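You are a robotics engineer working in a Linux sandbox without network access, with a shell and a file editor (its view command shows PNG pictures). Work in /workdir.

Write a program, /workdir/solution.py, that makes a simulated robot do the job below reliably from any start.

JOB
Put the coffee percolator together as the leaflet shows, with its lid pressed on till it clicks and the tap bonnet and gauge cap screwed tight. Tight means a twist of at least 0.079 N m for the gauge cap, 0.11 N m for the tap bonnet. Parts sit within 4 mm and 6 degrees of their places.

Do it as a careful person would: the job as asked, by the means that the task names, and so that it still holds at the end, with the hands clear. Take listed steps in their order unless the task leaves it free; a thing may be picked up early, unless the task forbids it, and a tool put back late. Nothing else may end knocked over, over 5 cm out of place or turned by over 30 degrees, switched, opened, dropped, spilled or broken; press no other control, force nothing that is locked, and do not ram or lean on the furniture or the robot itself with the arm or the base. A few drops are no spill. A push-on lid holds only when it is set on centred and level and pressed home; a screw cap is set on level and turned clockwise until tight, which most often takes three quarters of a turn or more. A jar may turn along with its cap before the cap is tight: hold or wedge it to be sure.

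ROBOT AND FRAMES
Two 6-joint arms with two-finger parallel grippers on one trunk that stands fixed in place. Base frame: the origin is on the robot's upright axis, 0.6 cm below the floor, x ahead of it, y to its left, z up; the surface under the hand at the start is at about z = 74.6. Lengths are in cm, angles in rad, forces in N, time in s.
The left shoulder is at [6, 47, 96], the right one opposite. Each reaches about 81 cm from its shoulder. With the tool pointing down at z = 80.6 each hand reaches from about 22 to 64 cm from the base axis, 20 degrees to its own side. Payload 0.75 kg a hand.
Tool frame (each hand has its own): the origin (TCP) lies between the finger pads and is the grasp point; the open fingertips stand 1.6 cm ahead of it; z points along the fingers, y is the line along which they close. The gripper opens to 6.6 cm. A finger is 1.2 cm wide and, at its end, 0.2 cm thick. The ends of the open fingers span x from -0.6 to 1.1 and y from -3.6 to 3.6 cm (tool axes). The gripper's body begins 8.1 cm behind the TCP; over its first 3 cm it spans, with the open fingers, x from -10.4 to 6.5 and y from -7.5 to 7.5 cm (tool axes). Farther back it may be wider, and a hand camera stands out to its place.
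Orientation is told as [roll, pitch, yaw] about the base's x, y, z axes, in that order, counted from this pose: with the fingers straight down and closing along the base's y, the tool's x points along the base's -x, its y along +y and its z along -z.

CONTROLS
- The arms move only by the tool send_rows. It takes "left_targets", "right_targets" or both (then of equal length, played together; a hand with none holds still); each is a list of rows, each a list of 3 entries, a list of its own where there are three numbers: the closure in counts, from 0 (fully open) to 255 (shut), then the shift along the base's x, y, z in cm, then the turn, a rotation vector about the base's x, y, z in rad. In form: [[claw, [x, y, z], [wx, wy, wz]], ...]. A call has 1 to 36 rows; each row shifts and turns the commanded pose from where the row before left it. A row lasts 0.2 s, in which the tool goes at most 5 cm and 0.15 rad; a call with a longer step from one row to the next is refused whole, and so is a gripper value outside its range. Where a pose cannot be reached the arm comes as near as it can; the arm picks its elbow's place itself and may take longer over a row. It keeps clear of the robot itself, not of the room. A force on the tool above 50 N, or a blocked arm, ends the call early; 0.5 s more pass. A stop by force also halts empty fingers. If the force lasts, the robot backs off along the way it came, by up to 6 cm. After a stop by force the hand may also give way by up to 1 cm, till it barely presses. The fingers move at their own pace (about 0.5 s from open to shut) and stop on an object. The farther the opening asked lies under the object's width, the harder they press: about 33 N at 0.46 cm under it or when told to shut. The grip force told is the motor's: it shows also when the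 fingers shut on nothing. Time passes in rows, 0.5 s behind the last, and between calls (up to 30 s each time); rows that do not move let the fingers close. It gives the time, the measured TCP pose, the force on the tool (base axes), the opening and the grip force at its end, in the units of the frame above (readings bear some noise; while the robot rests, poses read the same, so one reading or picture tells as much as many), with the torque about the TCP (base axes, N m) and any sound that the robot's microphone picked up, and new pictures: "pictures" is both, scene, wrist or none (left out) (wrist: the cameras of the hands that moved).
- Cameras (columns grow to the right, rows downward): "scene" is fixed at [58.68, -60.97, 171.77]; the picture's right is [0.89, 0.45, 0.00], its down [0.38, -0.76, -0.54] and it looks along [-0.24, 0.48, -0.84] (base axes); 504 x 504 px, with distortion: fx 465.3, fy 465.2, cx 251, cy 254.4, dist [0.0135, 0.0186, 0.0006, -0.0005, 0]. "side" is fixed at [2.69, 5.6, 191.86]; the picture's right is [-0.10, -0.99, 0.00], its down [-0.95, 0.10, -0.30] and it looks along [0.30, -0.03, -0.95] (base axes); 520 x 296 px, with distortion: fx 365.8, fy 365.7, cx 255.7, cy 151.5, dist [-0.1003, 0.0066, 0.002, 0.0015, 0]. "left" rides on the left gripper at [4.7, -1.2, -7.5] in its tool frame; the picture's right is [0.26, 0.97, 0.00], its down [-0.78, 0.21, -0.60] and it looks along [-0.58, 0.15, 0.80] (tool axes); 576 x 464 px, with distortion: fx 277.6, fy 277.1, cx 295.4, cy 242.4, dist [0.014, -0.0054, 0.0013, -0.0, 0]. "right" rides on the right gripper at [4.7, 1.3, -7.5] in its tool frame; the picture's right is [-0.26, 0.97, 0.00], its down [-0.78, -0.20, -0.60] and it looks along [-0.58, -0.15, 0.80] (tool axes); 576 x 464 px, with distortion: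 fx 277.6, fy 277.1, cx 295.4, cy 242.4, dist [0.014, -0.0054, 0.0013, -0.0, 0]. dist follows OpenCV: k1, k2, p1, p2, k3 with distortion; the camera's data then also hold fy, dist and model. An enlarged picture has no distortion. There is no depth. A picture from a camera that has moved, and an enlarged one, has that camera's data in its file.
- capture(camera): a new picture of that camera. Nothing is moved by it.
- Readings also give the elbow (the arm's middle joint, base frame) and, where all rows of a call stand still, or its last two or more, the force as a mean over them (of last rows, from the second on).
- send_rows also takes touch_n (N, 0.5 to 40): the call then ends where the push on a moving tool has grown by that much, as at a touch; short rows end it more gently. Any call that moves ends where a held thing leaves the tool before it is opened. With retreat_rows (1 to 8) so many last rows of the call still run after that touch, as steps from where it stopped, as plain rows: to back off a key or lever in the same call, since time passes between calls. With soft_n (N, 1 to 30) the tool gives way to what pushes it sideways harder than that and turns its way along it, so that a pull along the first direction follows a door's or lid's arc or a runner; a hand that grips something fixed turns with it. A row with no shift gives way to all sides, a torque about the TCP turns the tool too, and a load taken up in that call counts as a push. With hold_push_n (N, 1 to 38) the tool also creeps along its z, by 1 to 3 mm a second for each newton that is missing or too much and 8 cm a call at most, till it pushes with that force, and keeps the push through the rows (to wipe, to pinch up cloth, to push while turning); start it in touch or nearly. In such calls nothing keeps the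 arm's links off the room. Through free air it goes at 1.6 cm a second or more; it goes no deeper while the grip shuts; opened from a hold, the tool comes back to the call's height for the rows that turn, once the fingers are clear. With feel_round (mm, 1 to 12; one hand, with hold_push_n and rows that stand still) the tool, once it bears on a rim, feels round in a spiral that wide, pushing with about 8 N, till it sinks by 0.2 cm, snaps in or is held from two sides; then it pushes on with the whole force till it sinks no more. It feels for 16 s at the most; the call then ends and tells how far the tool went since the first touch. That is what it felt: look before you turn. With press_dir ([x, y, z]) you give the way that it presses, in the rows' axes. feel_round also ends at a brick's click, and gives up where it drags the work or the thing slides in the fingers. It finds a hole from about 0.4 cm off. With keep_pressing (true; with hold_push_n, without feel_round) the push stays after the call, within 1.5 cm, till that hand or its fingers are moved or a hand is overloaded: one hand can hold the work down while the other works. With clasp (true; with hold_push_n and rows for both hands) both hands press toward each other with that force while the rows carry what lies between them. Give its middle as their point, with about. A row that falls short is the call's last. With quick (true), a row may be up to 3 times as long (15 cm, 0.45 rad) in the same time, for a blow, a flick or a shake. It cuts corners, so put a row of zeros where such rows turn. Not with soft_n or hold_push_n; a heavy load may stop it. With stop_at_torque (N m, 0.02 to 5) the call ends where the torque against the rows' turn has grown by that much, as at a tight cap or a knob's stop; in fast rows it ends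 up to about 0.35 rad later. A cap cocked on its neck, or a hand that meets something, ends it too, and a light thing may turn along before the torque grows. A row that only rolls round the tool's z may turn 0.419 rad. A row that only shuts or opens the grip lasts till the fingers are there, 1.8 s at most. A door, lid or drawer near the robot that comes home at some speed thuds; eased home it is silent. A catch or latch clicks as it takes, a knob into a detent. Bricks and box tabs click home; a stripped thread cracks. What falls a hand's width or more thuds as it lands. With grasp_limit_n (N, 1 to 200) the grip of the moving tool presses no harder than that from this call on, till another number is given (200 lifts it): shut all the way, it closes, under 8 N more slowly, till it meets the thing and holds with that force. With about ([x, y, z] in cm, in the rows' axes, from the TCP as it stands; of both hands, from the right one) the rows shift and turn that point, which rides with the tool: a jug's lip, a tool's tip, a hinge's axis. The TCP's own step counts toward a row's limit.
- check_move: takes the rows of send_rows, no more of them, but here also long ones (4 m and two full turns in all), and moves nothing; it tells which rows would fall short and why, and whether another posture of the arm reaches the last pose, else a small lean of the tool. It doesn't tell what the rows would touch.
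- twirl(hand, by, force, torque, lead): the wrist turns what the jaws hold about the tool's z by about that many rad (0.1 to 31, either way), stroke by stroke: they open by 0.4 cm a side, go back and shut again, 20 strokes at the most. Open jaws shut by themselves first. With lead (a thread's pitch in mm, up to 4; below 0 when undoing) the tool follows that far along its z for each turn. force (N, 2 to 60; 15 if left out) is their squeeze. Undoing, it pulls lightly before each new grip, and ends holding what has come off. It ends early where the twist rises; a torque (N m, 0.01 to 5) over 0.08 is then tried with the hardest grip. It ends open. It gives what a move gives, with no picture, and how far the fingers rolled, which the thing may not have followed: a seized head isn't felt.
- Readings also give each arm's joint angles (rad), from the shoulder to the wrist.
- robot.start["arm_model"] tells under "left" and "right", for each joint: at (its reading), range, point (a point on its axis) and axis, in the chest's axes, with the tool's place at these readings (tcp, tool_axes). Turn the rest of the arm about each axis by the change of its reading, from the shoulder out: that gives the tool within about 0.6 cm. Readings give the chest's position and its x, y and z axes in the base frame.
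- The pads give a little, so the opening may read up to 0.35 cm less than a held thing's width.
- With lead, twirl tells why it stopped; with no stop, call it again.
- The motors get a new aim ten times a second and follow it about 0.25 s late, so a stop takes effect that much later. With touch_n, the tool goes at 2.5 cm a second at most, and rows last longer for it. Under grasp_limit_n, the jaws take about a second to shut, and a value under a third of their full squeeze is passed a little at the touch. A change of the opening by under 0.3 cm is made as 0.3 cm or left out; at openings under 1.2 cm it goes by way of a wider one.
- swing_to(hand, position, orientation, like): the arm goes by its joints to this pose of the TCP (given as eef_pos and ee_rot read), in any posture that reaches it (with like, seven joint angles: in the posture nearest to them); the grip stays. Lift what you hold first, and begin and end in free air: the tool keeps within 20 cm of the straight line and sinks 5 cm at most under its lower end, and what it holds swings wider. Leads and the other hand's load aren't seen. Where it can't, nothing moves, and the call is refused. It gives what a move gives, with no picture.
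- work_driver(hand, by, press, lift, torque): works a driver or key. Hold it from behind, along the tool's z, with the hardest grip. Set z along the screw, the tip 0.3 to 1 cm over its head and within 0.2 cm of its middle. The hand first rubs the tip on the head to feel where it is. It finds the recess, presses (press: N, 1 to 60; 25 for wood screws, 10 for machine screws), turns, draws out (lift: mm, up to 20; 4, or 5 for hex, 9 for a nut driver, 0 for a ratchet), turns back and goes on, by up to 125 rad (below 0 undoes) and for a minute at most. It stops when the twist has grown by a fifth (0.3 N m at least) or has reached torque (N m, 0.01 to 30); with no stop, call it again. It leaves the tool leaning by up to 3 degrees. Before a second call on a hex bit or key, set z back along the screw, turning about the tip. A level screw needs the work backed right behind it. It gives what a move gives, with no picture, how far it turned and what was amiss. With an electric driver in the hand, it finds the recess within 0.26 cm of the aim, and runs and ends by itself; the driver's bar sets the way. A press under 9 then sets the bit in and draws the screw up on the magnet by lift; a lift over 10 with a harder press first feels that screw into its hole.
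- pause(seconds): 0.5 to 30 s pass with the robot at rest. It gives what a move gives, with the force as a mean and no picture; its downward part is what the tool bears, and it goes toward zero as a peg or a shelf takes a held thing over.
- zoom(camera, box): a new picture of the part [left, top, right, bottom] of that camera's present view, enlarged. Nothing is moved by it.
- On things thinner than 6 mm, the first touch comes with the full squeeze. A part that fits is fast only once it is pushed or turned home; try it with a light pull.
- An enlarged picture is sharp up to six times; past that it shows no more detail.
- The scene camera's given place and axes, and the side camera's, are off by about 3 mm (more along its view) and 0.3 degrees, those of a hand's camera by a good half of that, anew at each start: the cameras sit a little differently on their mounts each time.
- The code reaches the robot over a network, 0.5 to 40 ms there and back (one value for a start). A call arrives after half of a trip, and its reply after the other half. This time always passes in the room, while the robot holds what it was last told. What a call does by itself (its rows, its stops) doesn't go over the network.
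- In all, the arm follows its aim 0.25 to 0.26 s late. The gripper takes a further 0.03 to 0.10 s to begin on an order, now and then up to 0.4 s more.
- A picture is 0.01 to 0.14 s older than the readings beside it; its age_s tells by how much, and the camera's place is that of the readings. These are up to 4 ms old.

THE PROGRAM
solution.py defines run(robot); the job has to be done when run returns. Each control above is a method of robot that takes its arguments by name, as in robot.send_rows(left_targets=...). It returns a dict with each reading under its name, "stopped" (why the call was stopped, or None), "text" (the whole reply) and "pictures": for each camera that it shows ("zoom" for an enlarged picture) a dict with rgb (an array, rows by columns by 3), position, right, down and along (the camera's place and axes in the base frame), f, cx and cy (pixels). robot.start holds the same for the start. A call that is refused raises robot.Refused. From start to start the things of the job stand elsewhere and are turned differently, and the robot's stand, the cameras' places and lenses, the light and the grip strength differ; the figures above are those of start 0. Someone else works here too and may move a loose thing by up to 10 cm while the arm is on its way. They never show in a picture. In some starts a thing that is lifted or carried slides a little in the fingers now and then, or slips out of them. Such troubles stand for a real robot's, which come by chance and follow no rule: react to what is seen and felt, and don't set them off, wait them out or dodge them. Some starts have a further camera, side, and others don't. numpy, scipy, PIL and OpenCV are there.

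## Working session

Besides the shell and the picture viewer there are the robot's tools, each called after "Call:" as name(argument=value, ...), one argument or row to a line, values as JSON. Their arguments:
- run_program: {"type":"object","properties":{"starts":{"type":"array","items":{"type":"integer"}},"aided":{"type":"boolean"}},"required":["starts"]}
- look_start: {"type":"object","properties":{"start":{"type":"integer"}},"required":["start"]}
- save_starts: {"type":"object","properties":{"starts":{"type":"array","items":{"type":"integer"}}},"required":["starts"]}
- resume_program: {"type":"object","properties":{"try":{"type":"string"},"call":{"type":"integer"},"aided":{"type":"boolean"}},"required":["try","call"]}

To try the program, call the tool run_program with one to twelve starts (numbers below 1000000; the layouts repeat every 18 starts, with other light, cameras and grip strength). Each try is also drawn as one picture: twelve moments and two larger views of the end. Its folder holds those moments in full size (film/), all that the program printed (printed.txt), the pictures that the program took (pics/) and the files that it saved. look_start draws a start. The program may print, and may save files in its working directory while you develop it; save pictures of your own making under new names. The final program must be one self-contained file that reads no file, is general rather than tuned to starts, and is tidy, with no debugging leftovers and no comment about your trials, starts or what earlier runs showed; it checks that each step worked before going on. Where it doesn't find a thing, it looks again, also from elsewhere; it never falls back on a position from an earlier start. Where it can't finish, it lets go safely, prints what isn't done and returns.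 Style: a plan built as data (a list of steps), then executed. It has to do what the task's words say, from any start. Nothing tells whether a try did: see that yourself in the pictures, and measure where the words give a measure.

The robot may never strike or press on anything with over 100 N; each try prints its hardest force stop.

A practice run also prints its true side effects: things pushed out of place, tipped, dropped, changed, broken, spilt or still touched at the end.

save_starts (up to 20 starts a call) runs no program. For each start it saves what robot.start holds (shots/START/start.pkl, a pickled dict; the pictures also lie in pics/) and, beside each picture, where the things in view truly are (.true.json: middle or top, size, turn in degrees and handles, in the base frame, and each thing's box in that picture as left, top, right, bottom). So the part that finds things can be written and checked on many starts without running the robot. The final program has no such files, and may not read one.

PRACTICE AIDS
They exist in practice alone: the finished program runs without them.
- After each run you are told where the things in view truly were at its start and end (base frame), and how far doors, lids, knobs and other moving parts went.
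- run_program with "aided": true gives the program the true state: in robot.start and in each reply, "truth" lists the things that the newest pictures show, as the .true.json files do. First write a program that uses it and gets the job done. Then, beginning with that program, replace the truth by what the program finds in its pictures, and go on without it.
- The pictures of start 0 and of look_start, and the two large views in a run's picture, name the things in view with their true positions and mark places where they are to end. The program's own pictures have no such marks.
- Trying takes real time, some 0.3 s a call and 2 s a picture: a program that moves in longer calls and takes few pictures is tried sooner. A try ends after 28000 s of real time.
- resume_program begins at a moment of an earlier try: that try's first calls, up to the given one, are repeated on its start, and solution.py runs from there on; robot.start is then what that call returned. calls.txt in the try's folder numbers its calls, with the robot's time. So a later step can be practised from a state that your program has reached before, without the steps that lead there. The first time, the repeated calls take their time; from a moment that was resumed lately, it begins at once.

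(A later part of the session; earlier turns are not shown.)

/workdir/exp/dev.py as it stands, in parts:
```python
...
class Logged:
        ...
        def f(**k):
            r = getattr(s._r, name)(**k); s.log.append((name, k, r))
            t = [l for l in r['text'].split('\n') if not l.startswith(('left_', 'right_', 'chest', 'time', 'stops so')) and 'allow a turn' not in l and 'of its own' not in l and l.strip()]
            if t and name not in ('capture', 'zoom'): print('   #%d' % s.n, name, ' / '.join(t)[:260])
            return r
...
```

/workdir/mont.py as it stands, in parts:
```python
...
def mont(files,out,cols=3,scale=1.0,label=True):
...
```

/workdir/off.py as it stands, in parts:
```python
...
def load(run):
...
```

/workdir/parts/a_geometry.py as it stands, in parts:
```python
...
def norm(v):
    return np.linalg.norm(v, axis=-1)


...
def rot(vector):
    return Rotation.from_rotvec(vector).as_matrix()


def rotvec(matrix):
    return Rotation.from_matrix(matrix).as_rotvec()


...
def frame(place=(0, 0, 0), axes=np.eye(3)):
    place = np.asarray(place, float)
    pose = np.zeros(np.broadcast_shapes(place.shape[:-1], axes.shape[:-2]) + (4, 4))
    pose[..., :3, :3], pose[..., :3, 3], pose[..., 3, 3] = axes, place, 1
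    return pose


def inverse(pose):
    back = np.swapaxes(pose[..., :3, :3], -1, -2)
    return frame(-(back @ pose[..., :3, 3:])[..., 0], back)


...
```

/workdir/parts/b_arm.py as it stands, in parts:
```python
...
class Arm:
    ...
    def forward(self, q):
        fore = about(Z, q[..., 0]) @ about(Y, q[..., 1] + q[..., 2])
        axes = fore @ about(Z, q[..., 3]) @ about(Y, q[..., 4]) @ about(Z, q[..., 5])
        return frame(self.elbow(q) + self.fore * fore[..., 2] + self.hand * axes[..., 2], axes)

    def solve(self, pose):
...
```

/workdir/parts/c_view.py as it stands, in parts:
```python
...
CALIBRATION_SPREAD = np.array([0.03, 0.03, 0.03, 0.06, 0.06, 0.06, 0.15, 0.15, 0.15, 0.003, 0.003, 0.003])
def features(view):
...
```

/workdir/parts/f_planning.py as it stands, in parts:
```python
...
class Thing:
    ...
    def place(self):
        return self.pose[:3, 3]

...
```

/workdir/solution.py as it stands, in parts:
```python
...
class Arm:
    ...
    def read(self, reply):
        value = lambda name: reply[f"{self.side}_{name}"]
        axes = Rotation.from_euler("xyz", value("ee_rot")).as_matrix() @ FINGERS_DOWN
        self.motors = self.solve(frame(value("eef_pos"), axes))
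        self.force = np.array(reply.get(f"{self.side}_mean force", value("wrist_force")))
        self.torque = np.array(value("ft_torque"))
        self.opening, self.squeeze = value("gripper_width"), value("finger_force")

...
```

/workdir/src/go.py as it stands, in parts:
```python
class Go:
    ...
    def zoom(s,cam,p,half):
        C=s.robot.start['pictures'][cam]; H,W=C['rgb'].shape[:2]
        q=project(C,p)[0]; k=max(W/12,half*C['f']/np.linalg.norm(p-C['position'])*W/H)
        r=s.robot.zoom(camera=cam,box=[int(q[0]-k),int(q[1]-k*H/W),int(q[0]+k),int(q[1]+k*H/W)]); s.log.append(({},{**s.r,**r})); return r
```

```bash
cd /workdir && cat exp/dev.py exp/e6.py off.py mont.py; cat src/sfm.py
```

```text
import pickle, time, os
np.set_printoptions(linewidth=200, suppress=True, precision=2)
class Logged:
    def __init__(s, robot):
        s._r = robot; s.start = robot.start; s.Refused = robot.Refused; s.log = [('start', {}, robot.start)]; s.base = 0
    def __getattr__(s, name):
        def f(**k):
            r = getattr(s._r, name)(**k); s.log.append((name, k, r))
            t = [l for l in r['text'].split('\n') if not l.startswith(('left_', 'right_', 'chest', 'time', 'stops so')) and 'allow a turn' not in l and 'of its own' not in l and l.strip()]
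            if t and name not in ('capture', 'zoom'): print('   #%d' % s.n, name, ' / '.join(t)[:260])
            return r
        return f
    @property
    def n(s): return s.base + len(s.log) - 1
    def save(s): pickle.dump(s.log, open('log.pkl', 'wb'))
def tool_at(arm, p, lean=0, spin=0, az=0):
    return frame(p, about(Z, bearing(np.array(p) - arm.shoulder) + az * DEG) @ about(Y, -lean * DEG) @ about(Z, spin * DEG) @ FINGERS_DOWN)
def zoom_on(robot, cam, p, half):
    C = robot.start['pictures'][cam]; H, W = C['rgb'].shape[:2]
    d = carry(inverse(camera_pose(C)), np.array([p]))[0]; q = d[:2] / d[2] * C['f'] + [C['cx'], C['cy']]
    k = max(W / 12, half * C['f'] / d[2] * W / H)
    return robot.zoom(camera=cam, box=[int(q[0] - k), int(q[1] - k * H / W), int(q[0] + k), int(q[1] + k * H / W)])
def true_things(T):
    out = {}
    for sh in (POT, STEM, SPRING, BASKET, SPREADER, LID, SEAL, BONNET, TUBE, CAP, HOLDER):
        t = T.get(sh.name if sh is not POT else 'percolator pot')
        if not t: continue
        c = np.array(t['centre']); R = about(Z, (t['yaw'] - 90) * DEG)
        if t['tilt'] > 45: R = about(Z, t['yaw'] * DEG) @ about(Y, t['tilt'] * DEG)
        p = c - R[:, 2] * sh.height / 2
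        if sh is POT: p = p - R[:, 0] * 5.35
        out[sh] = Thing(sh, frame(p, R))
    return out
TOUR0=[(26,56,104,-50,20),(36,52,106,-10,0),(40,50,108,-90,0),(30,46,116,-40,25),(22,40,98,10,15),(34,38,106,0,-15),(42,34,108,-80,10),(38,30,106,85,-10),(36,26,106,40,0),(22,24,104,0,0),(36,14,100,-50,48),(43,13,106,-35,26),(30,8,104,0,10),(24,10,104,-85,5)]
def tour_pose0(arm,v):
    s=1 if arm.side=='left' else -1
    return frame([v[0],s*v[1],v[2]],about(Z,s*v[3]*DEG)@about(Y,-v[4]*DEG)@FINGERS_DOWN)
def run(robot):
    robot=Logged(robot); B=Body(robot); L,R=B.arms; V=[]
    B.swing({a:a.solve(tour_pose0(a,(26,36,108,0,0))) for a in B.arms})
    for a,b in zip(TOUR0,TOUR0[::-1]):
        r=B.swing({L:L.solve(tour_pose0(L,a)),R:R.solve(tour_pose0(R,b))},rest=1,pictures='wrist'); V+=[View(x,r['pictures'][x.side]) for x in B.arms]
    calibrate(B.arms,V)
    park={a:a.solve(tour_pose0(a,(24,50,108,0,0))) for a in B.arms}; B.swing(park)
    W=true_things({t['name']:t for t in robot.start['truth']}); table=W[POT].place[2]
    things=list(W.values())+[Thing(LEAFLET,frame([x,y,table])) for x,y in((62,-38),(65,36))]
    P=W[POT].pose
    jobs=[(L,W[STEM].middle,8),(L,W[SPRING].middle,2),(L,W[BASKET].middle,6.5),(L,W[SPREADER].middle,6),(L,carry(P,np.array([[TAP_X-2.5,0,8]]))[0],5),(L,carry(P,np.array([[GAUGE_X,0,17]]))[0],3),(L,carry(P,np.array([[0,0,17]]))[0],13)]
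    jobs+=[(R,W[s].middle,k) for s,k in((LID,9),(SEAL,2),(BONNET,3.5),(TUBE,6),(CAP,2))]
    for a,p,half in jobs:
        if a is R and norm(L.joints-park[L])>.2:
            for q in find_way(L,park[L],hand_points(L,OPEN),things,table): B.swing({L:q})
        pts=hand_points(a,OPEN)
        for want in (62,25)+((64,) if half==3.5 else ()):
            t=time.time()
            az,le,sp,d=[x.ravel() for x in np.meshgrid(np.arange(0,360,15)*DEG,np.arange(0,70,10)*DEG,np.array([0,90,180,270])*DEG,[8,14,20])]
            A=about(Z,az)@about(Y,-le)@about(Z,sp)@FINGERS_DOWN; T=frame(p-A[...,2]*d[:,None],A); q=a.solve(T); ok=(a.margin(q)>0)&(d>=half)
            T,q,d=T[ok],q[ok],d[ok]; eye=(T@a.mount)[:,:3,3]
            cost=np.abs(angle_between(unit(eye-p),Z)/DEG-want)+d*.5+3*norm(q-a.joints)+1e3*(clearance(a,q,pts,things)<2.5)+1e3*(carry(T,pts)[...,2].min(1)<table+2.5)
            cost+=1e3*(distance_to(things,np.linspace(eye,p+unit(eye-p)*half*1.2,20)).min(0)<2)
            if want==64: cost+=angle_between(unit(eye-p),-W[BONNET].axis)/DEG
            way=find_way(a,q[cost.argmin()],pts,things,table); print(p,cost.min().round(),way is not None and len(way),round(time.time()-t,1))
            if way is None: continue
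            for k,x in enumerate(way): r=B.swing({a:x},rest=1,pictures='wrist' if k==len(way)-1 else 'none')
            v=View(a,r['pictures'][a.side]); c,z=v.project(p); k=max(39,half*v.focal[0]/z*1.25)
            robot.zoom(camera=a.side,box=[int(c[0]-k*1.24),int(c[1]-k),int(c[0]+k*1.24),int(c[1]+k)])
    robot.save()
import glob,sys
from mont import mont
for f in sorted(glob.glob('/workdir/parts/*.py'))+['/workdir/exp/dev.py']: exec(compile(open(f).read(),f,'exec'))
def load(run):
    L=pickle.load(open(f'runs/{run}/log.pkl','rb')); S=L[0][2]; arms=[Arm(s,S) for s in SIDES]; V=[]; T={}
    for n,(name,k,r) in enumerate(L):
        if 'left_eef_pos' in r:
            for a in arms: a.read(r)
        for a in arms:
            key='zoom' if name=='zoom' and k['camera']==a.side else a.side
            if key in r['pictures']: V.append(View(a,r['pictures'][key])); V[-1].n=n
        for t in r.get('truth',[]): T.setdefault(t['name']+('' if t['name']!='leaflet' else 'LR'[t['centre'][1]<0]),t)
    return arms,V,T
import sys,glob
from PIL import Image, ImageDraw
def mont(files,out,cols=3,scale=1.0,label=True):
    ims=[Image.open(f).convert('RGB') if isinstance(f,str) else Image.fromarray(f) for f in files]
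    ims=[i.resize((int(i.width*scale),int(i.height*scale)),Image.LANCZOS) for i in ims]
    w=max(i.width for i in ims); h=max(i.height for i in ims); cols=min(cols,len(ims))
    M=Image.new('RGB',(w*cols,h*((len(ims)+cols-1)//cols)))
    for k,i in enumerate(ims):
        M.paste(i,(k%cols*w,k//cols*h))
        if label and isinstance(files[k],str): ImageDraw.Draw(M).text((k%cols*w+2,k//cols*h+2),files[k].split('/')[-1][:-4],fill=(255,255,0))
    M.save(out)
if __name__=='__main__':
    mont(sys.argv[3:],'v/a.png',int(sys.argv[1]),float(sys.argv[2]))
from kin import *
import scipy.sparse as sp
def feats(pic,mask):
    g=cv2.cvtColor(pic['rgb'],cv2.COLOR_RGB2GRAY)
    k,d=cv2.SIFT_create(1500,contrastThreshold=0.012,enable_precise_upscale=True).detectAndCompute(g,mask)
    d=np.sqrt(d/d.sum(1,keepdims=True))
    return rays(pic,[x.pt for x in k]),d.astype('f4')
def tracks(F):
    par={}
    def find(a):
        while par.setdefault(a,a)!=a: par[a]=par[par[a]]; a=par[a]
        return a
    for i in range(len(F)):
        for j in range(i):
            S=F[i][1]@F[j][1].T; b=S.argmax(1); s=np.sort(S,1)[:,-2:]; d=np.sqrt(np.maximum(2-2*s,0))
            a=np.nonzero((d[:,1]<.78*d[:,0])&(S.argmax(0)[b]==np.arange(len(b))))[0]; b=b[a]
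            if len(a)<20: continue
            E,inl=cv2.findEssentialMat(F[i][0][a,:2],F[j][0][b,:2],np.eye(3),cv2.RANSAC,.999,1/280)
            if inl is None or inl.sum()<18: continue
            for x,y in zip(a[inl[:,0]>0],b[inl[:,0]>0]): par[find((i,x))]=find((j,y))
    G={}
    for a in list(par): G.setdefault(find(a),[]).append(a)
    T=[g for g in G.values() if len(g)>=3 and len({a for a,_ in g})==len(g)]
    ci=np.array([a for g in T for a,_ in g]); pi=np.array([k for k,g in enumerate(T) for _ in g]); ob=np.array([F[a][0][b] for g in T for a,b in g])
    return ci,pi,ob
def triang(C,R,ci,pi,ob):
    d=np.einsum('nij,nj->ni',R[ci],ob); d/=np.linalg.norm(d,axis=1)[:,None]
    M=np.eye(3)-d[:,:,None]*d[:,None,:]; n=pi.max()+1
    A=np.zeros((n,3,3));b=np.zeros((n,3)); np.add.at(A,pi,M); np.add.at(b,pi,np.einsum('nij,nj->ni',M,C[ci]))
    return np.linalg.solve(A+1e-9*np.eye(3),b[...,None])[...,0]
def hat(v):
    H=np.zeros(v.shape[:-1]+(3,3)); H[...,2,1]=v[...,0];H[...,0,2]=v[...,1];H[...,1,0]=v[...,2]; return H-np.swapaxes(H,-1,-2)
def ba(model,x,sig,ci,pi,ob,X=None,iters=25,verbose=False):
    C,R=model(x); n=pi.max()+1
    if X is None: X=triang(C,R,ci,pi,ob)
    for it in range(iters):
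        C,R=model(x); D=np.zeros((len(C),6,len(x)))
        if it in(3,6,9): X=triang(C,R,ci,pi,ob)
        for k in range(len(x)):
            y=x.copy(); y[k]+=1e-5; C2,R2=model(y); D[:,:3,k]=(C2-C)/1e-5; D[:,3:,k]=rotvec(R2@np.swapaxes(R,1,2))/1e-5
        v=X[pi]-C[ci]; c=np.einsum('nji,nj->ni',R[ci],v); z=np.maximum(c[:,2],2); r=(c[:,:2]/z[:,None]-ob[:,:2])*280
        e=np.linalg.norm(r,axis=1); s=max(.5,10*.65**it); w=1/(1+(e/s)**2)/.3**2*(c[:,2]>3)
        P=np.zeros((len(c),2,3)); P[:,0,0]=P[:,1,1]=1/z; P[:,:,2]=-c[:,:2]/z[:,None]**2
        JX=280*P@np.swapaxes(R[ci],1,2); Jc=np.concatenate([-JX,JX@hat(v)],2)@D[ci]
        V=np.zeros((n,3,3)); np.add.at(V,pi,np.einsum('n,nai,naj->nij',w,JX,JX)); V+=1e-3*np.eye(3)
        W=np.zeros((n,3,len(x))); np.add.at(W,pi,np.swapaxes(JX,1,2)@(Jc*w[:,None,None]))
        g=np.zeros((n,3)); np.add.at(g,pi,np.einsum('n,nai,na->ni',w,JX,r)); Vi=np.linalg.inv(V)
        Jf=Jc.reshape(-1,len(x)); wf=np.repeat(w,2); VW=(Vi@W).reshape(-1,len(x))
        H=Jf.T@(Jf*wf[:,None])-W.reshape(-1,len(x)).T@VW+np.diag(1/sig**2)
        dx=-np.linalg.solve(H,Jf.T@(r.ravel()*wf)-VW.T@g.ravel()+x/sig**2)
        x=x+dx; X=X-np.einsum('nij,nj->ni',Vi,g+W@dx)
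    print('median',np.median(e).round(3),'inl',(e<1).mean().round(3),len(e))
    return x,X,e,H
def load(run,h,idx=None):
    L=pickle.load(open(f'runs/{run}/log.pkl','rb')); m=L[0][1]['arm_model'][h]
    Rs=[r for c,r in L if h in r['pictures']]
    mx=np.percentile([r['pictures'][h]['rgb'].max(2) for r in Rs],85,axis=0)
    mask=cv2.erode((mx>75).astype('u1'),np.ones((15,15)))*255
    return m,Rs,tracks([feats(r['pictures'][h],mask) for r in Rs])
def mount(r,h):
    p,R=read_pose(r,h); c=r['pictures'][h]; return R.T@(c['position']-p), Rot.from_matrix(R.T@camR(c)).as_matrix()
def free(run,h):
    m,Rs,T=load(run,h)
    P=np.array([read_pose(r,h)[0] for r in Rs]); Q=np.array([read_pose(r,h)[1] for r in Rs]); t,M=mount(Rs[0],h)
    print('mount',t,np.std([mount(r,h)[0] for r in Rs],0))
    def model(x):
        x=x.reshape(-1,6); R=rot(x[:,3:])@Q; return P+x[:,:3]+R@t,R@M
    x,X,e,H=ba(model,np.zeros(6*len(P)),np.tile([.4]*3+[.1]*3,len(P)),*T)
    return m,Rs,T,P,Q,x.reshape(-1,6),X,e,H
```

```bash
cd /workdir && python3 - <<'E'
s=open('exp/e6.py').read()
s=s.replace("            robot.zoom(camera=a.side,box=[int(c[0]-k*1.24),int(c[1]-k),int(c[0]+k*1.24),int(c[1]+k)])",
"            robot.zoom(camera=a.side,box=np.clip([c[0]-k*1.24,c[1]-k,c[0]+k*1.24,c[1]+k],0,[575,463,575,463]).astype(int).tolist())")
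open('exp/e6.py','w').write(s)
E
cat parts/*.py exp/dev.py exp/e6.py > solution.py
```

```text
(no output)
```

Call:
run_program(
  starts=[0],
  aided=true,
)

```text
start 0: the program ran to its end; ended at 190 s after 80 calls; force stops 0; side effects: none; picture: runs/011_start0/film.png
truly, at the start (base frame, cm): percolator pot middle [49.8, -0.7, 84.6], turned -96.0 degrees; pump stem middle [35.6, 30.5, 81.4], turned -108.0 degrees; stem spring middle [29.3, 10.7, 75.7], turned 29.0 degrees; coffee basket middle [44.0, 19.8, 76.9], turned -177.0 degrees; water spreader middle [46.3, 34.0, 75.3], turned 74.0 degrees; gauge tube middle [48.0, -38.4, 80.3], turned -93.0 degrees; tap seal middle [38.3, -42.0, 75.7], turned 46.0 degrees; percolator lid middle [43.1, -22.9, 76.9], turned 88.0 degrees; gauge cap middle [43.0, -47.7, 75.7], turned 136.0 degrees; tap bonnet middle [33.1, -36.0, 76.4], turned -12.0 degrees; tube holder middle [48.0, -38.4, 76.1], turned -93.0 degrees; leaflet middle [62.1, -37.5, 87.9], turned 88.0 degrees; leaflet middle [65.6, 36.4, 87.9], turned -92.0 degrees
truly, at the end (base frame, cm): percolator pot middle [49.8, -0.7, 84.6], turned -96.0 degrees; pump stem middle [35.6, 30.5, 81.4], turned -108.0 degrees; stem spring middle [29.3, 10.7, 75.7], turned 29.0 degrees; coffee basket middle [44.0, 19.8, 76.9], turned -177.0 degrees; water spreader middle [46.3, 34.0, 75.3], turned 74.0 degrees; gauge tube middle [48.0, -38.4, 80.3], turned -93.0 degrees; tap seal middle [38.3, -42.0, 75.7], turned 46.0 degrees; percolator lid middle [43.1, -22.9, 76.9], turned 88.0 degrees; gauge cap middle [43.0, -47.7, 75.7], turned 136.0 degrees; tap bonnet middle [30.4, -45.1, 76.1], turned -9.0 degrees; tube holder middle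 [48.0, -38.4, 76.1], turned -93.0 degrees; leaflet middle [62.1, -37.5, 87.9], turned 88.0 degrees; communion cup middle [79.8, -44.6, 76.5], turned 88.0 degrees; communion cup middle [80.0, -38.4, 76.5], turned 88.0 degrees
[35.6 30.5 81.4] 14.0 1 0.3
[35.6 30.5 81.4] 10.0 2 0.3
[29.3 10.7 75.7] 1012.0 3 0.4
[29.3 10.7 75.7] 1009.0 1 0.3
[44.  19.8 76.9] 12.0 3 0.5
[44.  19.8 76.9] 10.0 2 0.3
[46.3 34.  75.3] 12.0 1 0.3
[46.3 34.  75.3] 10.0 1 0.3
[39.9   0.34 82.6 ] 11.0 2 0.2
[39.9   0.34 82.6 ] 11.0 1 0.2
[42.89  0.03 91.6 ] 11.0 1 0.1
[42.89  0.03 91.6 ] 11.0 1 0.1
[55.12 -1.26 91.6 ] 13.0 1 0.0
[55.12 -1.26 91.6 ] 15.0 1 0.0
[ 43.1 -22.9  76.9] 16.0 1 0.2
[ 43.1 -22.9  76.9] 10.0 2 0.2
[ 38.3 -42.   75.7] 1011.0 2 0.3
[ 38.3 -42.   75.7] 1009.0 2 0.3
[ 33.1 -36.   76.4] 12.0 2 0.3
[ 33.1 -36.   76.4] 7.0 1 0.3
[ 33.1 -36.   76.4] 78.0 1 0.3
[ 48.  -38.4  80.3] 9.0 1 0.3
[ 48.  -38.4  80.3] 12.0 3 0.4
[ 43.  -47.7  75.7] 1013.0 1 0.3
[ 43.  -47.7  75.7] 1008.0 1 0.3
```

```bash
cd /workdir && ls runs/011_start0/pics | grep zoom | grep png | tr '\n' ' '; python3 mont.py 4 0.62 $(ls runs/011_start0/pics/*zoom*.png | head -12) && python3 -c "
from PIL import Image; print(Image.open('v/a.png').size)"
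```

```text
027_zoom.png 031_zoom.png 036_zoom.png 039_zoom.png 044_zoom.png 048_zoom.png 050_zoom.png 053_zoom.png 056_zoom.png 059_zoom.png 061_zoom.png 064_zoom.png 066_zoom.png 069_zoom.png 073_zoom.png 077_zoom.png 080_zoom.png 084_zoom.png 087_zoom.png 089_zoom.png 092_zoom.png 094_zoom.png 099_zoom.png 101_zoom.png 103_zoom.png (1428, 855)
```

View /workdir/v/a.png

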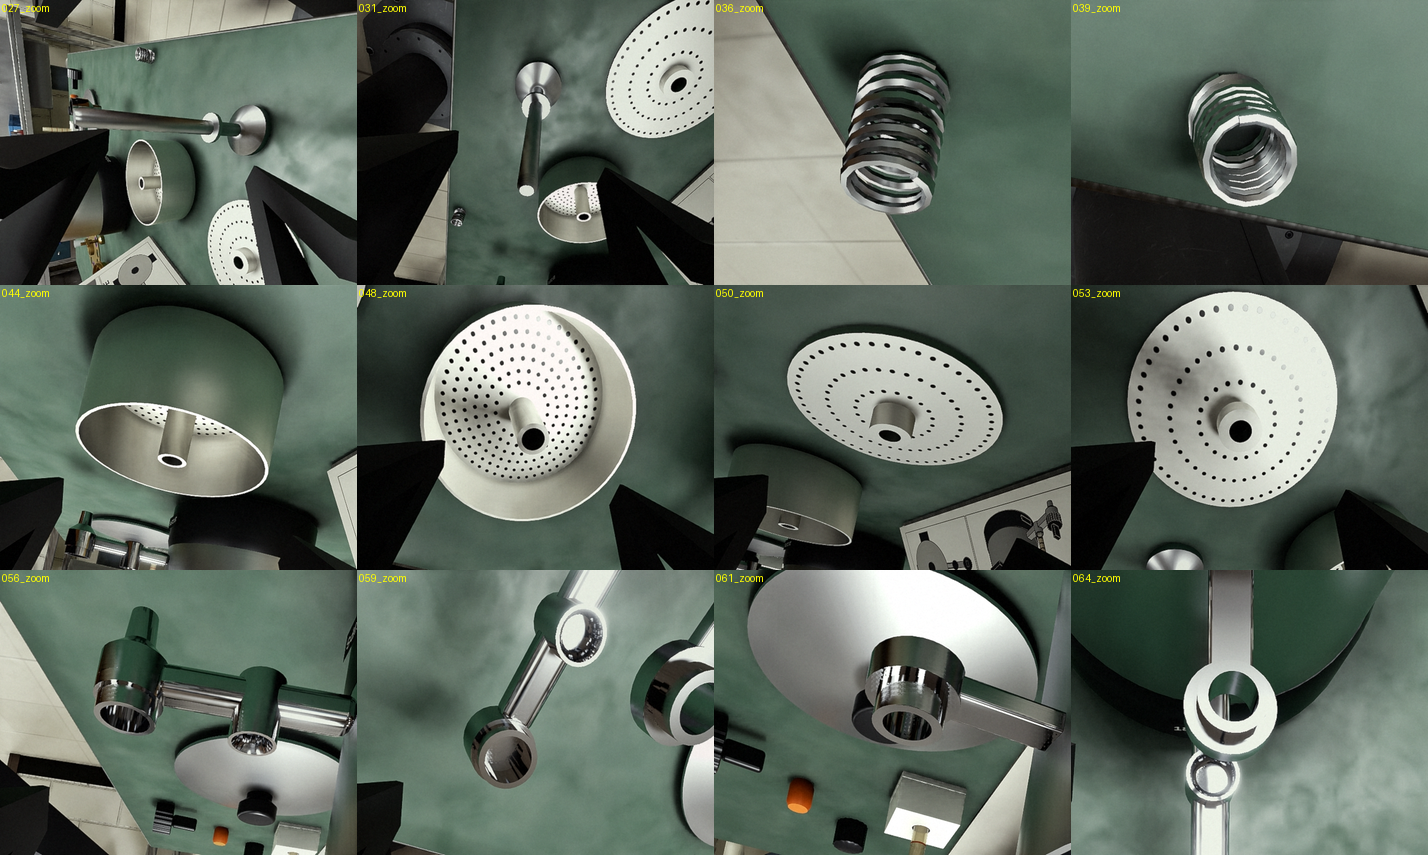

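```bash
cd /workdir && python3 mont.py 4 0.62 $(ls runs/011_start0/pics/*zoom*.png | tail -13 | grep -v 089) && echo ok
```

```text
ok
```

View /workdir/v/a.png

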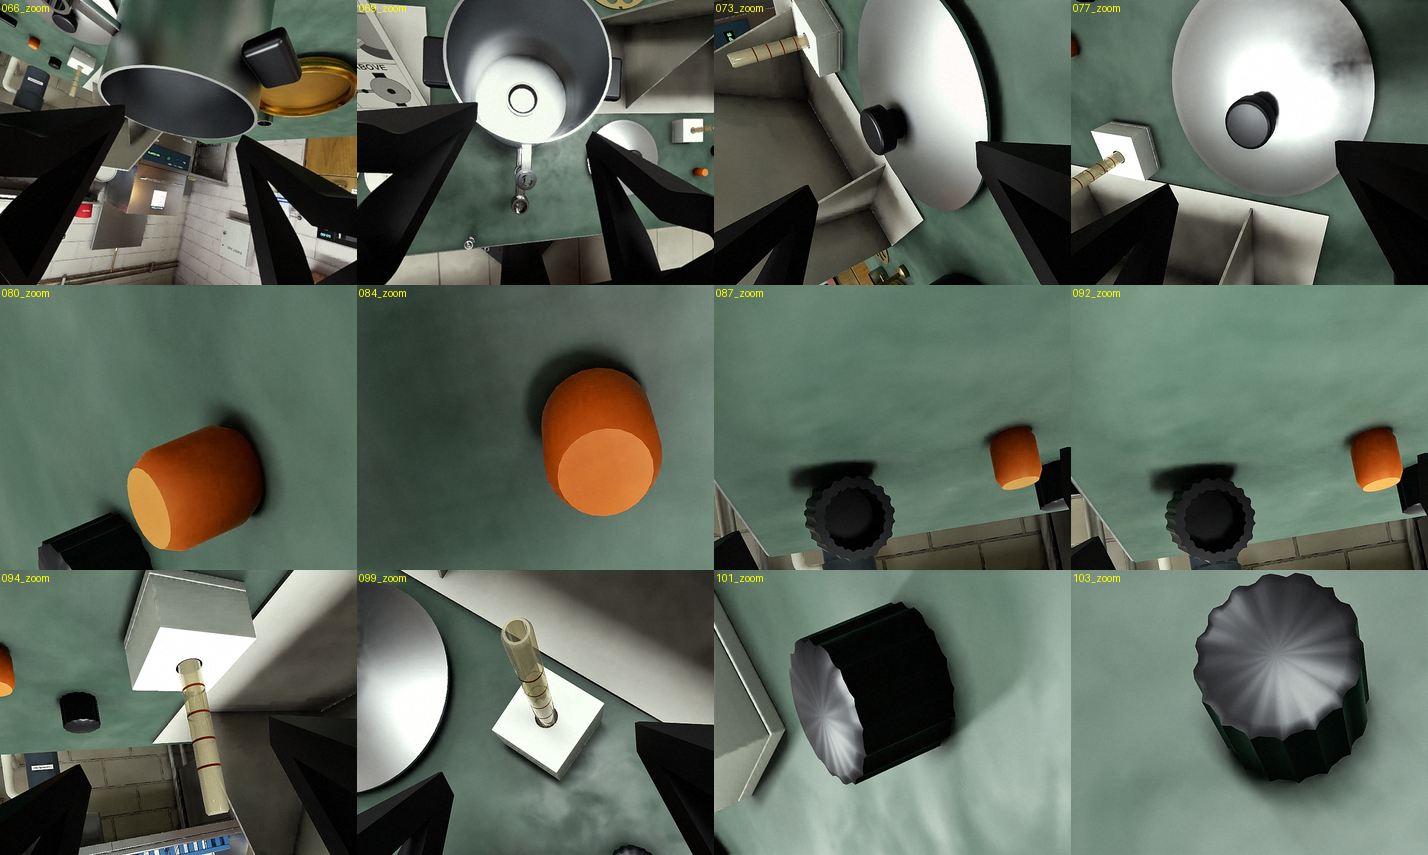

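```bash
cd /workdir && cat > t1.py <<'E'
from off import *
def common_points(views):
    found = [features(view) for view in views]
    print([len(f[0]) for f in found])
    matches = []
    for i, (rays_i, described_i) in enumerate(found):
        for j, (rays_j, described_j) in enumerate(found[:i]):
            if min(len(rays_i), len(rays_j)) < 12:
                continue
            alike = described_i @ described_j.T
            best = alike.argmax(1)
            a = np.nonzero(alike.argmax(0)[best] == np.arange(len(best)))[0]
            gaps = np.sqrt(np.maximum(2 - 2 * np.partition(alike[a], -2, axis=1)[:, -2:], 1e-9))
            matches.append((np.full(len(a), i), np.full(len(a), j), rays_i[a], rays_j[best[a]], gaps[:,1]/gaps[:,0], gaps[:,1]))
    return [np.concatenate(c) for c in zip(*matches)]
for run in ['011_start0','009_start0','009_start4','009_start8','009_start15']:
    arms,V,T=load(run); V=[v for v in V if v.focal[0]<300 and v.n>0 and abs(v.centre[0]-V[0].centre[0])<.01]
    t=time.time(); M=common_points(V); print(run,len(V),len(M[0]),time.time()-t)
    pickle.dump(M,open(f'v/m_{run}.pkl','wb'))
E
python3 t1.py
```

```text
[897, 691, 906, 861, 900, 908, 908, 913, 869, 662, 906, 553, 935, 477, 587, 718, 972, 569, 932, 544, 848, 937, 884, 736, 876, 593, 932, 920, 839, 957, 710, 201, 855, 1038, 830, 655, 908, 692, 865, 601, 862, 575, 356, 366, 409, 431, 516, 392, 537, 476, 290, 573, 284]
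011_start0 53 256722 4.053126335144043
[860, 706, 911, 878, 900, 906, 902, 914, 865, 653, 910, 599, 932, 503, 590, 754, 952, 540, 916, 567, 854, 899, 873, 738, 901, 596, 952, 857]
009_start0 28 87503 1.4659528732299805
[931, 839, 1054, 770, 969, 887, 974, 917, 999, 658, 988, 641, 1005, 546, 818, 949, 1036, 842, 988, 747, 880, 934, 912, 957, 913, 885, 702, 911]
009_start4 28 93775 1.6126058101654053
[848, 851, 836, 920, 915, 949, 917, 978, 917, 620, 781, 616, 922, 476, 504, 992, 916, 625, 823, 669, 837, 992, 901, 970, 912, 838, 824, 958]
009_start8 28 93061 1.5870773792266846
[894, 941, 1047, 837, 998, 963, 942, 906, 1061, 641, 991, 695, 1012, 544, 860, 1002, 1049, 678, 996, 744, 918, 972, 965, 941, 939, 625, 790, 912]
009_start15 28 100534 1.6635544300079346
```

```bash
cd /workdir && cat > t2.py <<'E'
from off import *
def calib(arms, views, M, spread=CALIBRATION_SPREAD):
    own = [[k for k, view in enumerate(views) if view.arm is arm] for arm in arms]
    for arm, numbers in zip(arms, own):
        told = np.array([views[k].told_mount for k in numbers])
        arm.told_mount = frame(told[:, :3, 3].mean(0), Rotation.from_matrix(told[:, :3, :3]).mean().as_matrix())
    for view in views: view.place()
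    motors = np.array([view.motors for view in views])
    def mount(arm, values):
        return frame(arm.told_mount[:3, 3] + values[6:9], rot(values[9:]) @ arm.told_mount[:3, :3])
    def misses(unknowns,sel):
        i, j, rays_i, rays_j = [m[sel] for m in M[:4]]
        poses = np.zeros((len(views), 4, 4))
        for arm, numbers, values in zip(arms, own, unknowns.reshape(len(arms), -1) * spread):
            poses[numbers] = arm.forward(motors[numbers] + values[:6]) @ mount(arm, values)
        axes_i, axes_j = poses[i, :3, :3], poses[j, :3, :3]
        a, b = np.einsum("nab,nb->na", axes_i, rays_i), np.einsum("nab,nb->na", axes_j, rays_j)
        baseline = poses[j, :3, 3] - poses[i, :3, 3]
        plane_a, plane_b = np.cross(baseline, a), np.cross(baseline, b)
        slopes = np.c_[np.einsum("nab,na->nb", axes_j[..., :2], plane_a), np.einsum("nab,na->nb", axes_i[..., :2], plane_b)]
        return views[0].focal[0] * np.sum(plane_a * b, axis=1) / (norm(slopes)+1e-9)
    unknowns = np.zeros(len(arms) * len(spread)); nudges = 1e-4 * np.eye(len(unknowns))
    sel=np.nonzero(M[4]<.7)[0]
    for tolerance in np.maximum(20 * 0.72 ** np.arange(24), 0.4):
        if tolerance<1.5: sel=np.nonzero(M[4]<.9)[0]; sel=sel[np.abs(misses(unknowns,sel))<4]
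        miss = misses(unknowns,sel)
        slope = np.array([misses(unknowns + nudge,sel) - miss for nudge in nudges]) / 1e-4
        weight = tolerance ** 2 / (tolerance ** 2 + miss ** 2 / 2) ** 2
        H=slope * weight @ slope.T + np.eye(len(unknowns))
        unknowns -= np.linalg.solve(H, slope @ (weight * miss) + unknowns)
    for arm, values in zip(arms, unknowns.reshape(len(arms), -1) * spread):
        arm.offsets, arm.mount = values[:6], mount(arm, values)
    for view in views: view.place()
    e=np.abs(misses(unknowns,slice(None)))
    for lo,hi in((0,.6),(.6,.7),(.7,.8),(.8,.85),(.85,.9),(.9,.95),(.95,1)):
        s=(M[4]>lo)&(M[4]<=hi); print('   ratio',lo,hi,s.sum(),(e[s]<.3).sum(),(e[s]<1).sum(),(e[s]<2).sum(),(e[s]<4).sum(),(e[s]<8).sum())
    sd=np.sqrt(np.diag(np.linalg.inv(H))).reshape(2,-1)*spread; U=np.array([57.3]*6+[1]*3+[57.3]*3)
    for a,u,s in zip(arms,unknowns.reshape(2,-1)*spread,sd): print(a.side,u*U,'\n   +-',s*U, a.told_mount[:3,3])
if __name__=='__main__':
  for run in ['011_start0','009_start0','009_start4']:
    arms,V,T=load(run); V=[v for v in V if v.focal[0]<300 and v.n>0 and abs(v.centre[0]-V[0].centre[0])<.01]
    M=pickle.load(open(f'v/m_{run}.pkl','rb')); t=time.time(); calib(arms,V,M); print(run,time.time()-t)
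E
python3 t2.py
```

```text
   ratio 0 0.6 3884 1626 2617 2858 2957 3017
   ratio 0.6 0.7 4949 659 1361 1654 1824 1995
   ratio 0.7 0.8 16541 788 1704 2138 2573 3141
   ratio 0.8 0.85 21635 390 906 1276 1739 2390
   ratio 0.85 0.9 40731 399 998 1523 2219 3344
   ratio 0.9 0.95 68465 449 1193 1907 3045 4840
   ratio 0.95 1 100517 401 1227 2100 3630 6254
left [ 0.94 -0.39  0.38 -0.61  1.17 -0.82  0.07 -0.11 -0.07 -0.14 -0.16  0.01] 
   +- [0.01 0.01 0.01 0.   0.01 0.17 0.01 0.02 0.01 0.   0.   0.17] [ 4.83 -1.14 -7.62]
right [ 2.15  0.34 -1.08 -4.53 -0.03 -3.03 -0.14  0.08  0.06  0.1   0.34 -0.02] 
   +- [0.01 0.02 0.02 0.   0.01 0.17 0.01 0.01 0.01 0.01 0.01 0.17] [ 4.63  1.23 -7.56]
011_start0 2.369255542755127
   ratio 0 0.6 2404 1108 1755 1898 1943 1981
   ratio 0.6 0.7 2143 444 823 954 1020 1093
   ratio 0.7 0.8 6067 427 889 1101 1284 1505
   ratio 0.8 0.85 7335 212 470 635 791 1008
   ratio 0.85 0.9 13922 213 517 733 1011 1420
   ratio 0.9 0.95 23134 187 524 765 1159 1820
   ratio 0.95 1 32498 198 498 797 1295 2148
left [ 0.94 -0.5   0.34 -0.64  1.23 -0.75  0.14 -0.1  -0.03 -0.11 -0.24  0.01] 
   +- [0.02 0.01 0.02 0.   0.02 0.17 0.01 0.02 0.01 0.01 0.01 0.17] [ 4.84 -1.13 -7.62]
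right [ 2.08  0.08 -0.51 -4.47 -0.46 -3.07 -0.16  0.   -0.15 -0.01  0.31 -0.01] 
   +- [0.01 0.03 0.05 0.01 0.03 0.17 0.01 0.01 0.02 0.01 0.01 0.17] [ 4.63  1.23 -7.56]
009_start0 0.9984407424926758
   ratio 0 0.6 3476 2003 2801 2906 2953 2990
   ratio 0.6 0.7 2797 672 1161 1284 1378 1474
   ratio 0.7 0.8 6983 689 1278 1484 1667 1892
   ratio 0.8 0.85 8326 349 651 818 1001 1284
   ratio 0.85 0.9 14573 301 626 854 1112 1537
   ratio 0.9 0.95 23799 293 647 922 1335 2001
   ratio 0.95 1 33821 277 621 930 1462 2349
left [ 0.81 -0.05 -0.28 -1.92 -0.82 -4.88 -0.05 -0.17  0.14  0.03 -0.16  0.01] 
   +- [0.02 0.01 0.02 0.   0.02 0.17 0.01 0.02 0.01 0.01 0.01 0.17] [ 4.83 -1.13 -7.63]
right [-1.98 -0.25 -0.51  6.7  -1.2   1.9   0.12  0.15 -0.01 -0.05  0.13 -0.01] 
   +- [0.01 0.04 0.05 0.01 0.03 0.17 0.01 0.02 0.02 0.01 0.01 0.17] [ 4.63  1.24 -7.55]
009_start4 1.2633464336395264
```

```bash
cd /workdir && cat > t3.py <<'E'
from t2 import *
def free(views,M):
    P=np.array([v.pose for v in views]); sel=np.nonzero(M[4]<.85)[0]
    def misses(x,sel):
        i, j, rays_i, rays_j = [m[sel] for m in M[:4]]; x=x.reshape(-1,6)*np.array([.1]*3+[.004]*3)
        poses=frame(P[:,:3,3]+x[:,:3],rot(x[:,3:])@P[:,:3,:3])
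        axes_i, axes_j = poses[i, :3, :3], poses[j, :3, :3]
        a, b = np.einsum("nab,nb->na", axes_i, rays_i), np.einsum("nab,nb->na", axes_j, rays_j)
        baseline = poses[j, :3, 3] - poses[i, :3, 3]
        plane_a, plane_b = np.cross(baseline, a), np.cross(baseline, b)
        slopes = np.c_[np.einsum("nab,na->nb", axes_j[..., :2], plane_a), np.einsum("nab,na->nb", axes_i[..., :2], plane_b)]
        return views[0].focal[0] * np.sum(plane_a * b, axis=1) / (norm(slopes)+1e-9)
    x=np.zeros(6*len(P)); sel=sel[np.abs(misses(x,sel))<3]; print('before',np.median(np.abs(misses(x,sel))))
    for tol in (1,.7,.5,.4,.3,.3):
        m=misses(x,sel); S=np.array([misses(x+n,sel)-m for n in 1e-4*np.eye(len(x))])/1e-4; w=tol**2/(tol**2+m**2/2)**2
        H=S*w@S.T+np.eye(len(x)); x-=np.linalg.solve(H,S@(w*m)+x)
    print('after',np.median(np.abs(misses(x,sel)))); sd=np.sqrt(np.diag(np.linalg.inv(H))).reshape(-1,6); U=np.array([1]*3+[.23]*3)
    ims=[]
    for k,v in enumerate(views):
        im=v.rgb.copy(); im[v.free==0]//=2
        for a,b in((0,2),(1,3)):
            for r in M[b][sel][M[a][sel]==k]: cv2.circle(im,tuple((r[:2]*v.focal+v.centre).astype(int)),3,(255,0,0),-1)
        if v.arm.side=='right': ims.append(im); print(v.arm.side,v.n,np.sum(M[0][sel]==k)+np.sum(M[1][sel]==k),x.reshape(-1,6)[k]*U,sd[k]*U)
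    mont(ims[:15],'v/a.png',5,.5)
run='009_start0'
arms,V,T=load(run); V=[v for v in V if v.focal[0]<300 and v.n>0 and abs(v.centre[0]-V[0].centre[0])<.01]
M=pickle.load(open(f'v/m_{run}.pkl','rb')); calib(arms,V,M); free(V,M)
L=pickle.load(open(f'runs/{run}/log.pkl','rb')); print([r['pictures']['right'].get('age_s') for _,_,r in L if 'right' in r['pictures']])
E
python3 t3.py | tail -17
```

```text
before 0.3483590977242774
after 0.21276649514716758
right 2 195 [ 1.3   0.12 -0.35  0.06  0.26 -0.17] [0.29 0.5  0.47 0.05 0.05 0.04]
right 3 253 [ 0.48  0.15  1.01  0.02  0.14 -0.16] [0.27 0.58 0.46 0.04 0.04 0.04]
right 4 230 [ 0.26 -0.48 -1.43  0.09 -0.03 -0.22] [0.56 0.52 0.35 0.04 0.05 0.04]
right 5 197 [ 1.15  0.44 -1.75  0.07  0.08 -0.01] [0.39 0.38 0.4  0.05 0.06 0.04]
right 6 148 [-0.71  0.17  0.01 -0.04  0.01 -0.11] [0.35 0.48 0.46 0.05 0.05 0.05]
right 7 216 [-0.04  0.61  0.17 -0.21 -0.01 -0.02] [0.34 0.44 0.41 0.06 0.06 0.04]
right 8 169 [ 0.24  0.84 -0.23 -0.35  0.03  0.11] [0.36 0.46 0.42 0.06 0.06 0.04]
right 9 181 [ 0.04 -1.4   0.71 -0.05  0.05 -0.14] [0.42 0.43 0.49 0.05 0.06 0.04]
right 10 194 [ 0.04 -0.15  0.3  -0.22 -0.09  0.12] [0.35 0.67 0.45 0.09 0.05 0.05]
right 11 128 [-0.57  0.42 -0.51 -0.07 -0.02 -0.22] [0.42 0.53 0.51 0.07 0.05 0.08]
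right 12 337 [ 0.08  0.36 -0.59 -0.25 -0.12  0.14] [0.37 0.42 0.45 0.04 0.05 0.03]
right 13 170 [-0.51 -0.27  0.78 -0.08 -0.1  -0.09] [0.51 0.51 0.52 0.05 0.07 0.04]
right 14 171 [-0.44  0.66 -0.24 -0.3  -0.13 -0.02] [0.36 0.43 0.42 0.04 0.05 0.05]
right 15 248 [ 0.42  0.23 -1.07 -0.3  -0.07  0.16] [0.41 0.52 0.45 0.03 0.05 0.03]
[0.119, 0.103, 0.115, 0.128, 0.12, 0.132, 0.116, 0.105, 0.116, 0.104, 0.122, 0.102, 0.117, 0.106, 0.128]
```

View /workdir/v/a.png

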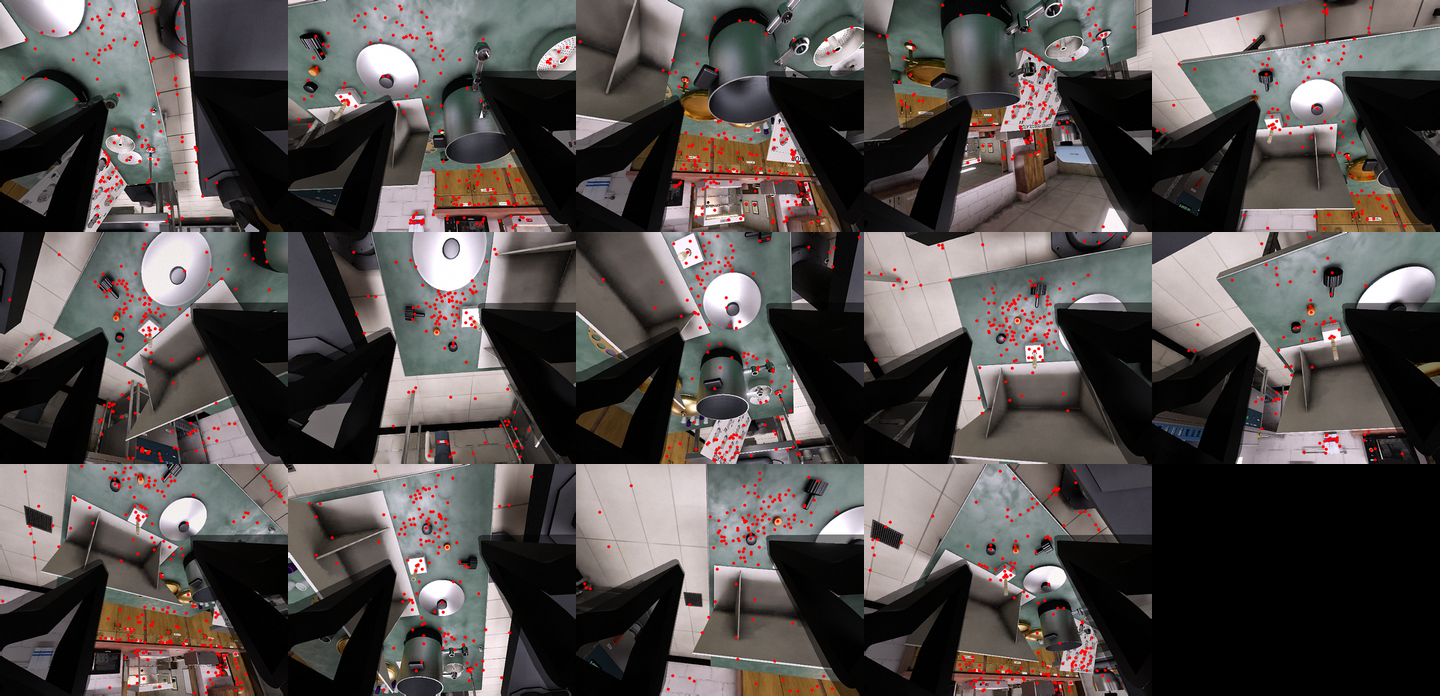

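```bash
cd /workdir && cat > t4.py <<'E'
from t2 import *
arms,V,T=load('011_start0')
for a,b in zip(V,V[1:]):
    if b.focal[0]>279:
        k=a.focal/b.focal; A=np.array([[k[0],0,a.centre[0]-k[0]*b.centre[0]],[0,k[1],a.centre[1]-k[1]*b.centre[1]]])
        g=lambda im:cv2.GaussianBlur(cv2.cvtColor(im,cv2.COLOR_RGB2GRAY).astype('f4'),(0,0),1.5/k[0])
        im=cv2.warpAffine(a.rgb,A,tuple(b.size),flags=cv2.INTER_CUBIC|cv2.WARP_INVERSE_MAP)
        cc,W=cv2.findTransformECC(g(im),g(b.rgb),np.eye(2,3,dtype='f4'),cv2.MOTION_TRANSLATION,inputMask=b.free,criteria=(3,50,1e-5),gaussFiltSize=1)
        d=inverse(a.told_pose)@b.told_pose
        print(b.n,b.arm.side,b.size,b.focal,'shift px',W[:,2]*k,round(cc,3),'told mm',d[:3,3]*10,rotvec(d[:3,:3])*57.3)
E
python3 t4.py
```

```text
18 left [576 461] [365.8 365.8] shift px [0.18 0.09] 0.997 told mm [ 0.2  -0.17  0.2 ] [ 0.04  0.01 -0.05]
21 left [576 461] [370. 370.] shift px [-0.02  0.2 ] 0.996 told mm [0. 0. 0.] [-0. -0.  0.]
25 left [576 461] [1438.4 1438.4] shift px [0.05 0.37] 0.994 told mm [0. 0. 0.] [-0.  0.  0.]
27 left [576 461] [1405.2 1405.2] shift px [ 0.65 -0.07] 0.973 told mm [0. 0. 0.] [ 0.01 -0.   -0.  ]
31 left [576 461] [577.8 577.8] shift px [0.09 0.27] 0.992 told mm [0. 0. 0.] [-0.  0. -0.]
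34 left [576 461] [441.7 441.7] shift px [0.27 0.57] 0.988 told mm [0. 0. 0.] [ 0.   -0.01  0.  ]
36 left [576 461] [628.5 628.5] shift px [0.32 0.02] 0.989 told mm [0. 0. 0.] [ 0.    0.01 -0.  ]
38 left [576 461] [481.8 481.8] shift px [0.22 0.35] 0.99 told mm [0.16 0.15 0.03] [ 0.04 -0.08  0.05]
41 left [576 461] [741.4 741.4] shift px [0.2 0.1] 0.992 told mm [0. 0. 0.] [-0.01 -0.   -0.  ]
43 left [576 461] [736.6 736.6] shift px [-0.22  1.47] 0.981 told mm [0.28 0.24 0.07] [ 0.07 -0.06  0.07]
45 left [576 461] [1244.1 1244.1] shift px [0.47 0.03] 0.981 told mm [-0.1  -0.02 -0.02] [-0.03  0.   -0.04]
47 left [576 461] [976.9 976.9] shift px [-0.06  1.08] 0.993 told mm [0. 0. 0.] [ 0.01 -0.01  0.03]
49 left [576 461] [296.8 296.8] shift px [0.12 0.03] 0.998 told mm [-0.06 -0.    0.08] [-0.01  0.   -0.02]
51 left [576 461] [289.8 289.8] shift px [0.28 0.32] 0.998 told mm [-0.01 -0.1  -0.  ] [ 0.03 -0.02  0.  ]
54 right [576 461] [414.6 414.6] shift px [ 0.06 -0.3 ] 0.997 told mm [0.02 0.24 0.02] [-0.01 -0.    0.03]
57 right [576 461] [412.4 412.4] shift px [ 0.04 -0.01] 0.993 told mm [-0.03  0.06 -0.07] [-0.    0.01  0.01]
60 right [576 461] [1643.9 1643.9] shift px [0.34 0.28] 0.994 told mm [0. 0. 0.] [-0.01  0.   -0.  ]
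63 right [576 461] [1375.9 1375.9] shift px [0.27 0.56] 0.992 told mm [-0.1  -0.01 -0.01] [ 0. -0.  0.]
66 right [576 461] [795.7 795.7] shift px [0.07 0.1 ] 0.995 told mm [0. 0. 0.] [0. 0. 0.]
68 right [576 461] [790.3 790.3] shift px [-0.02  0.31] 0.996 told mm [-0.    0.07 -0.07] [ 0.02 -0.02  0.01]
70 right [576 461] [790.3 790.3] shift px [0.1  0.02] 0.995 told mm [0. 0. 0.] [-0.01  0.   -0.  ]
72 right [576 461] [467.7 467.7] shift px [-0.08  0.17] 0.997 told mm [0. 0. 0.] [-0.    0.01  0.  ]
76 right [576 461] [478.2 478.2] shift px [0.24 0.51] 0.976 told mm [0. 0. 0.] [ 0.   -0.    0.01]
78 right [576 461] [1642.2 1642.2] shift px [0.51 0.15] 0.996 told mm [ 0.02 -0.01 -0.1 ] [-0.   -0.01  0.  ]
80 right [576 461] [1391. 1391.] shift px [0.2 0.3] 0.998 told mm [-0.1  -0.07 -0.07] [ 0.    0.11 -0.08]
```

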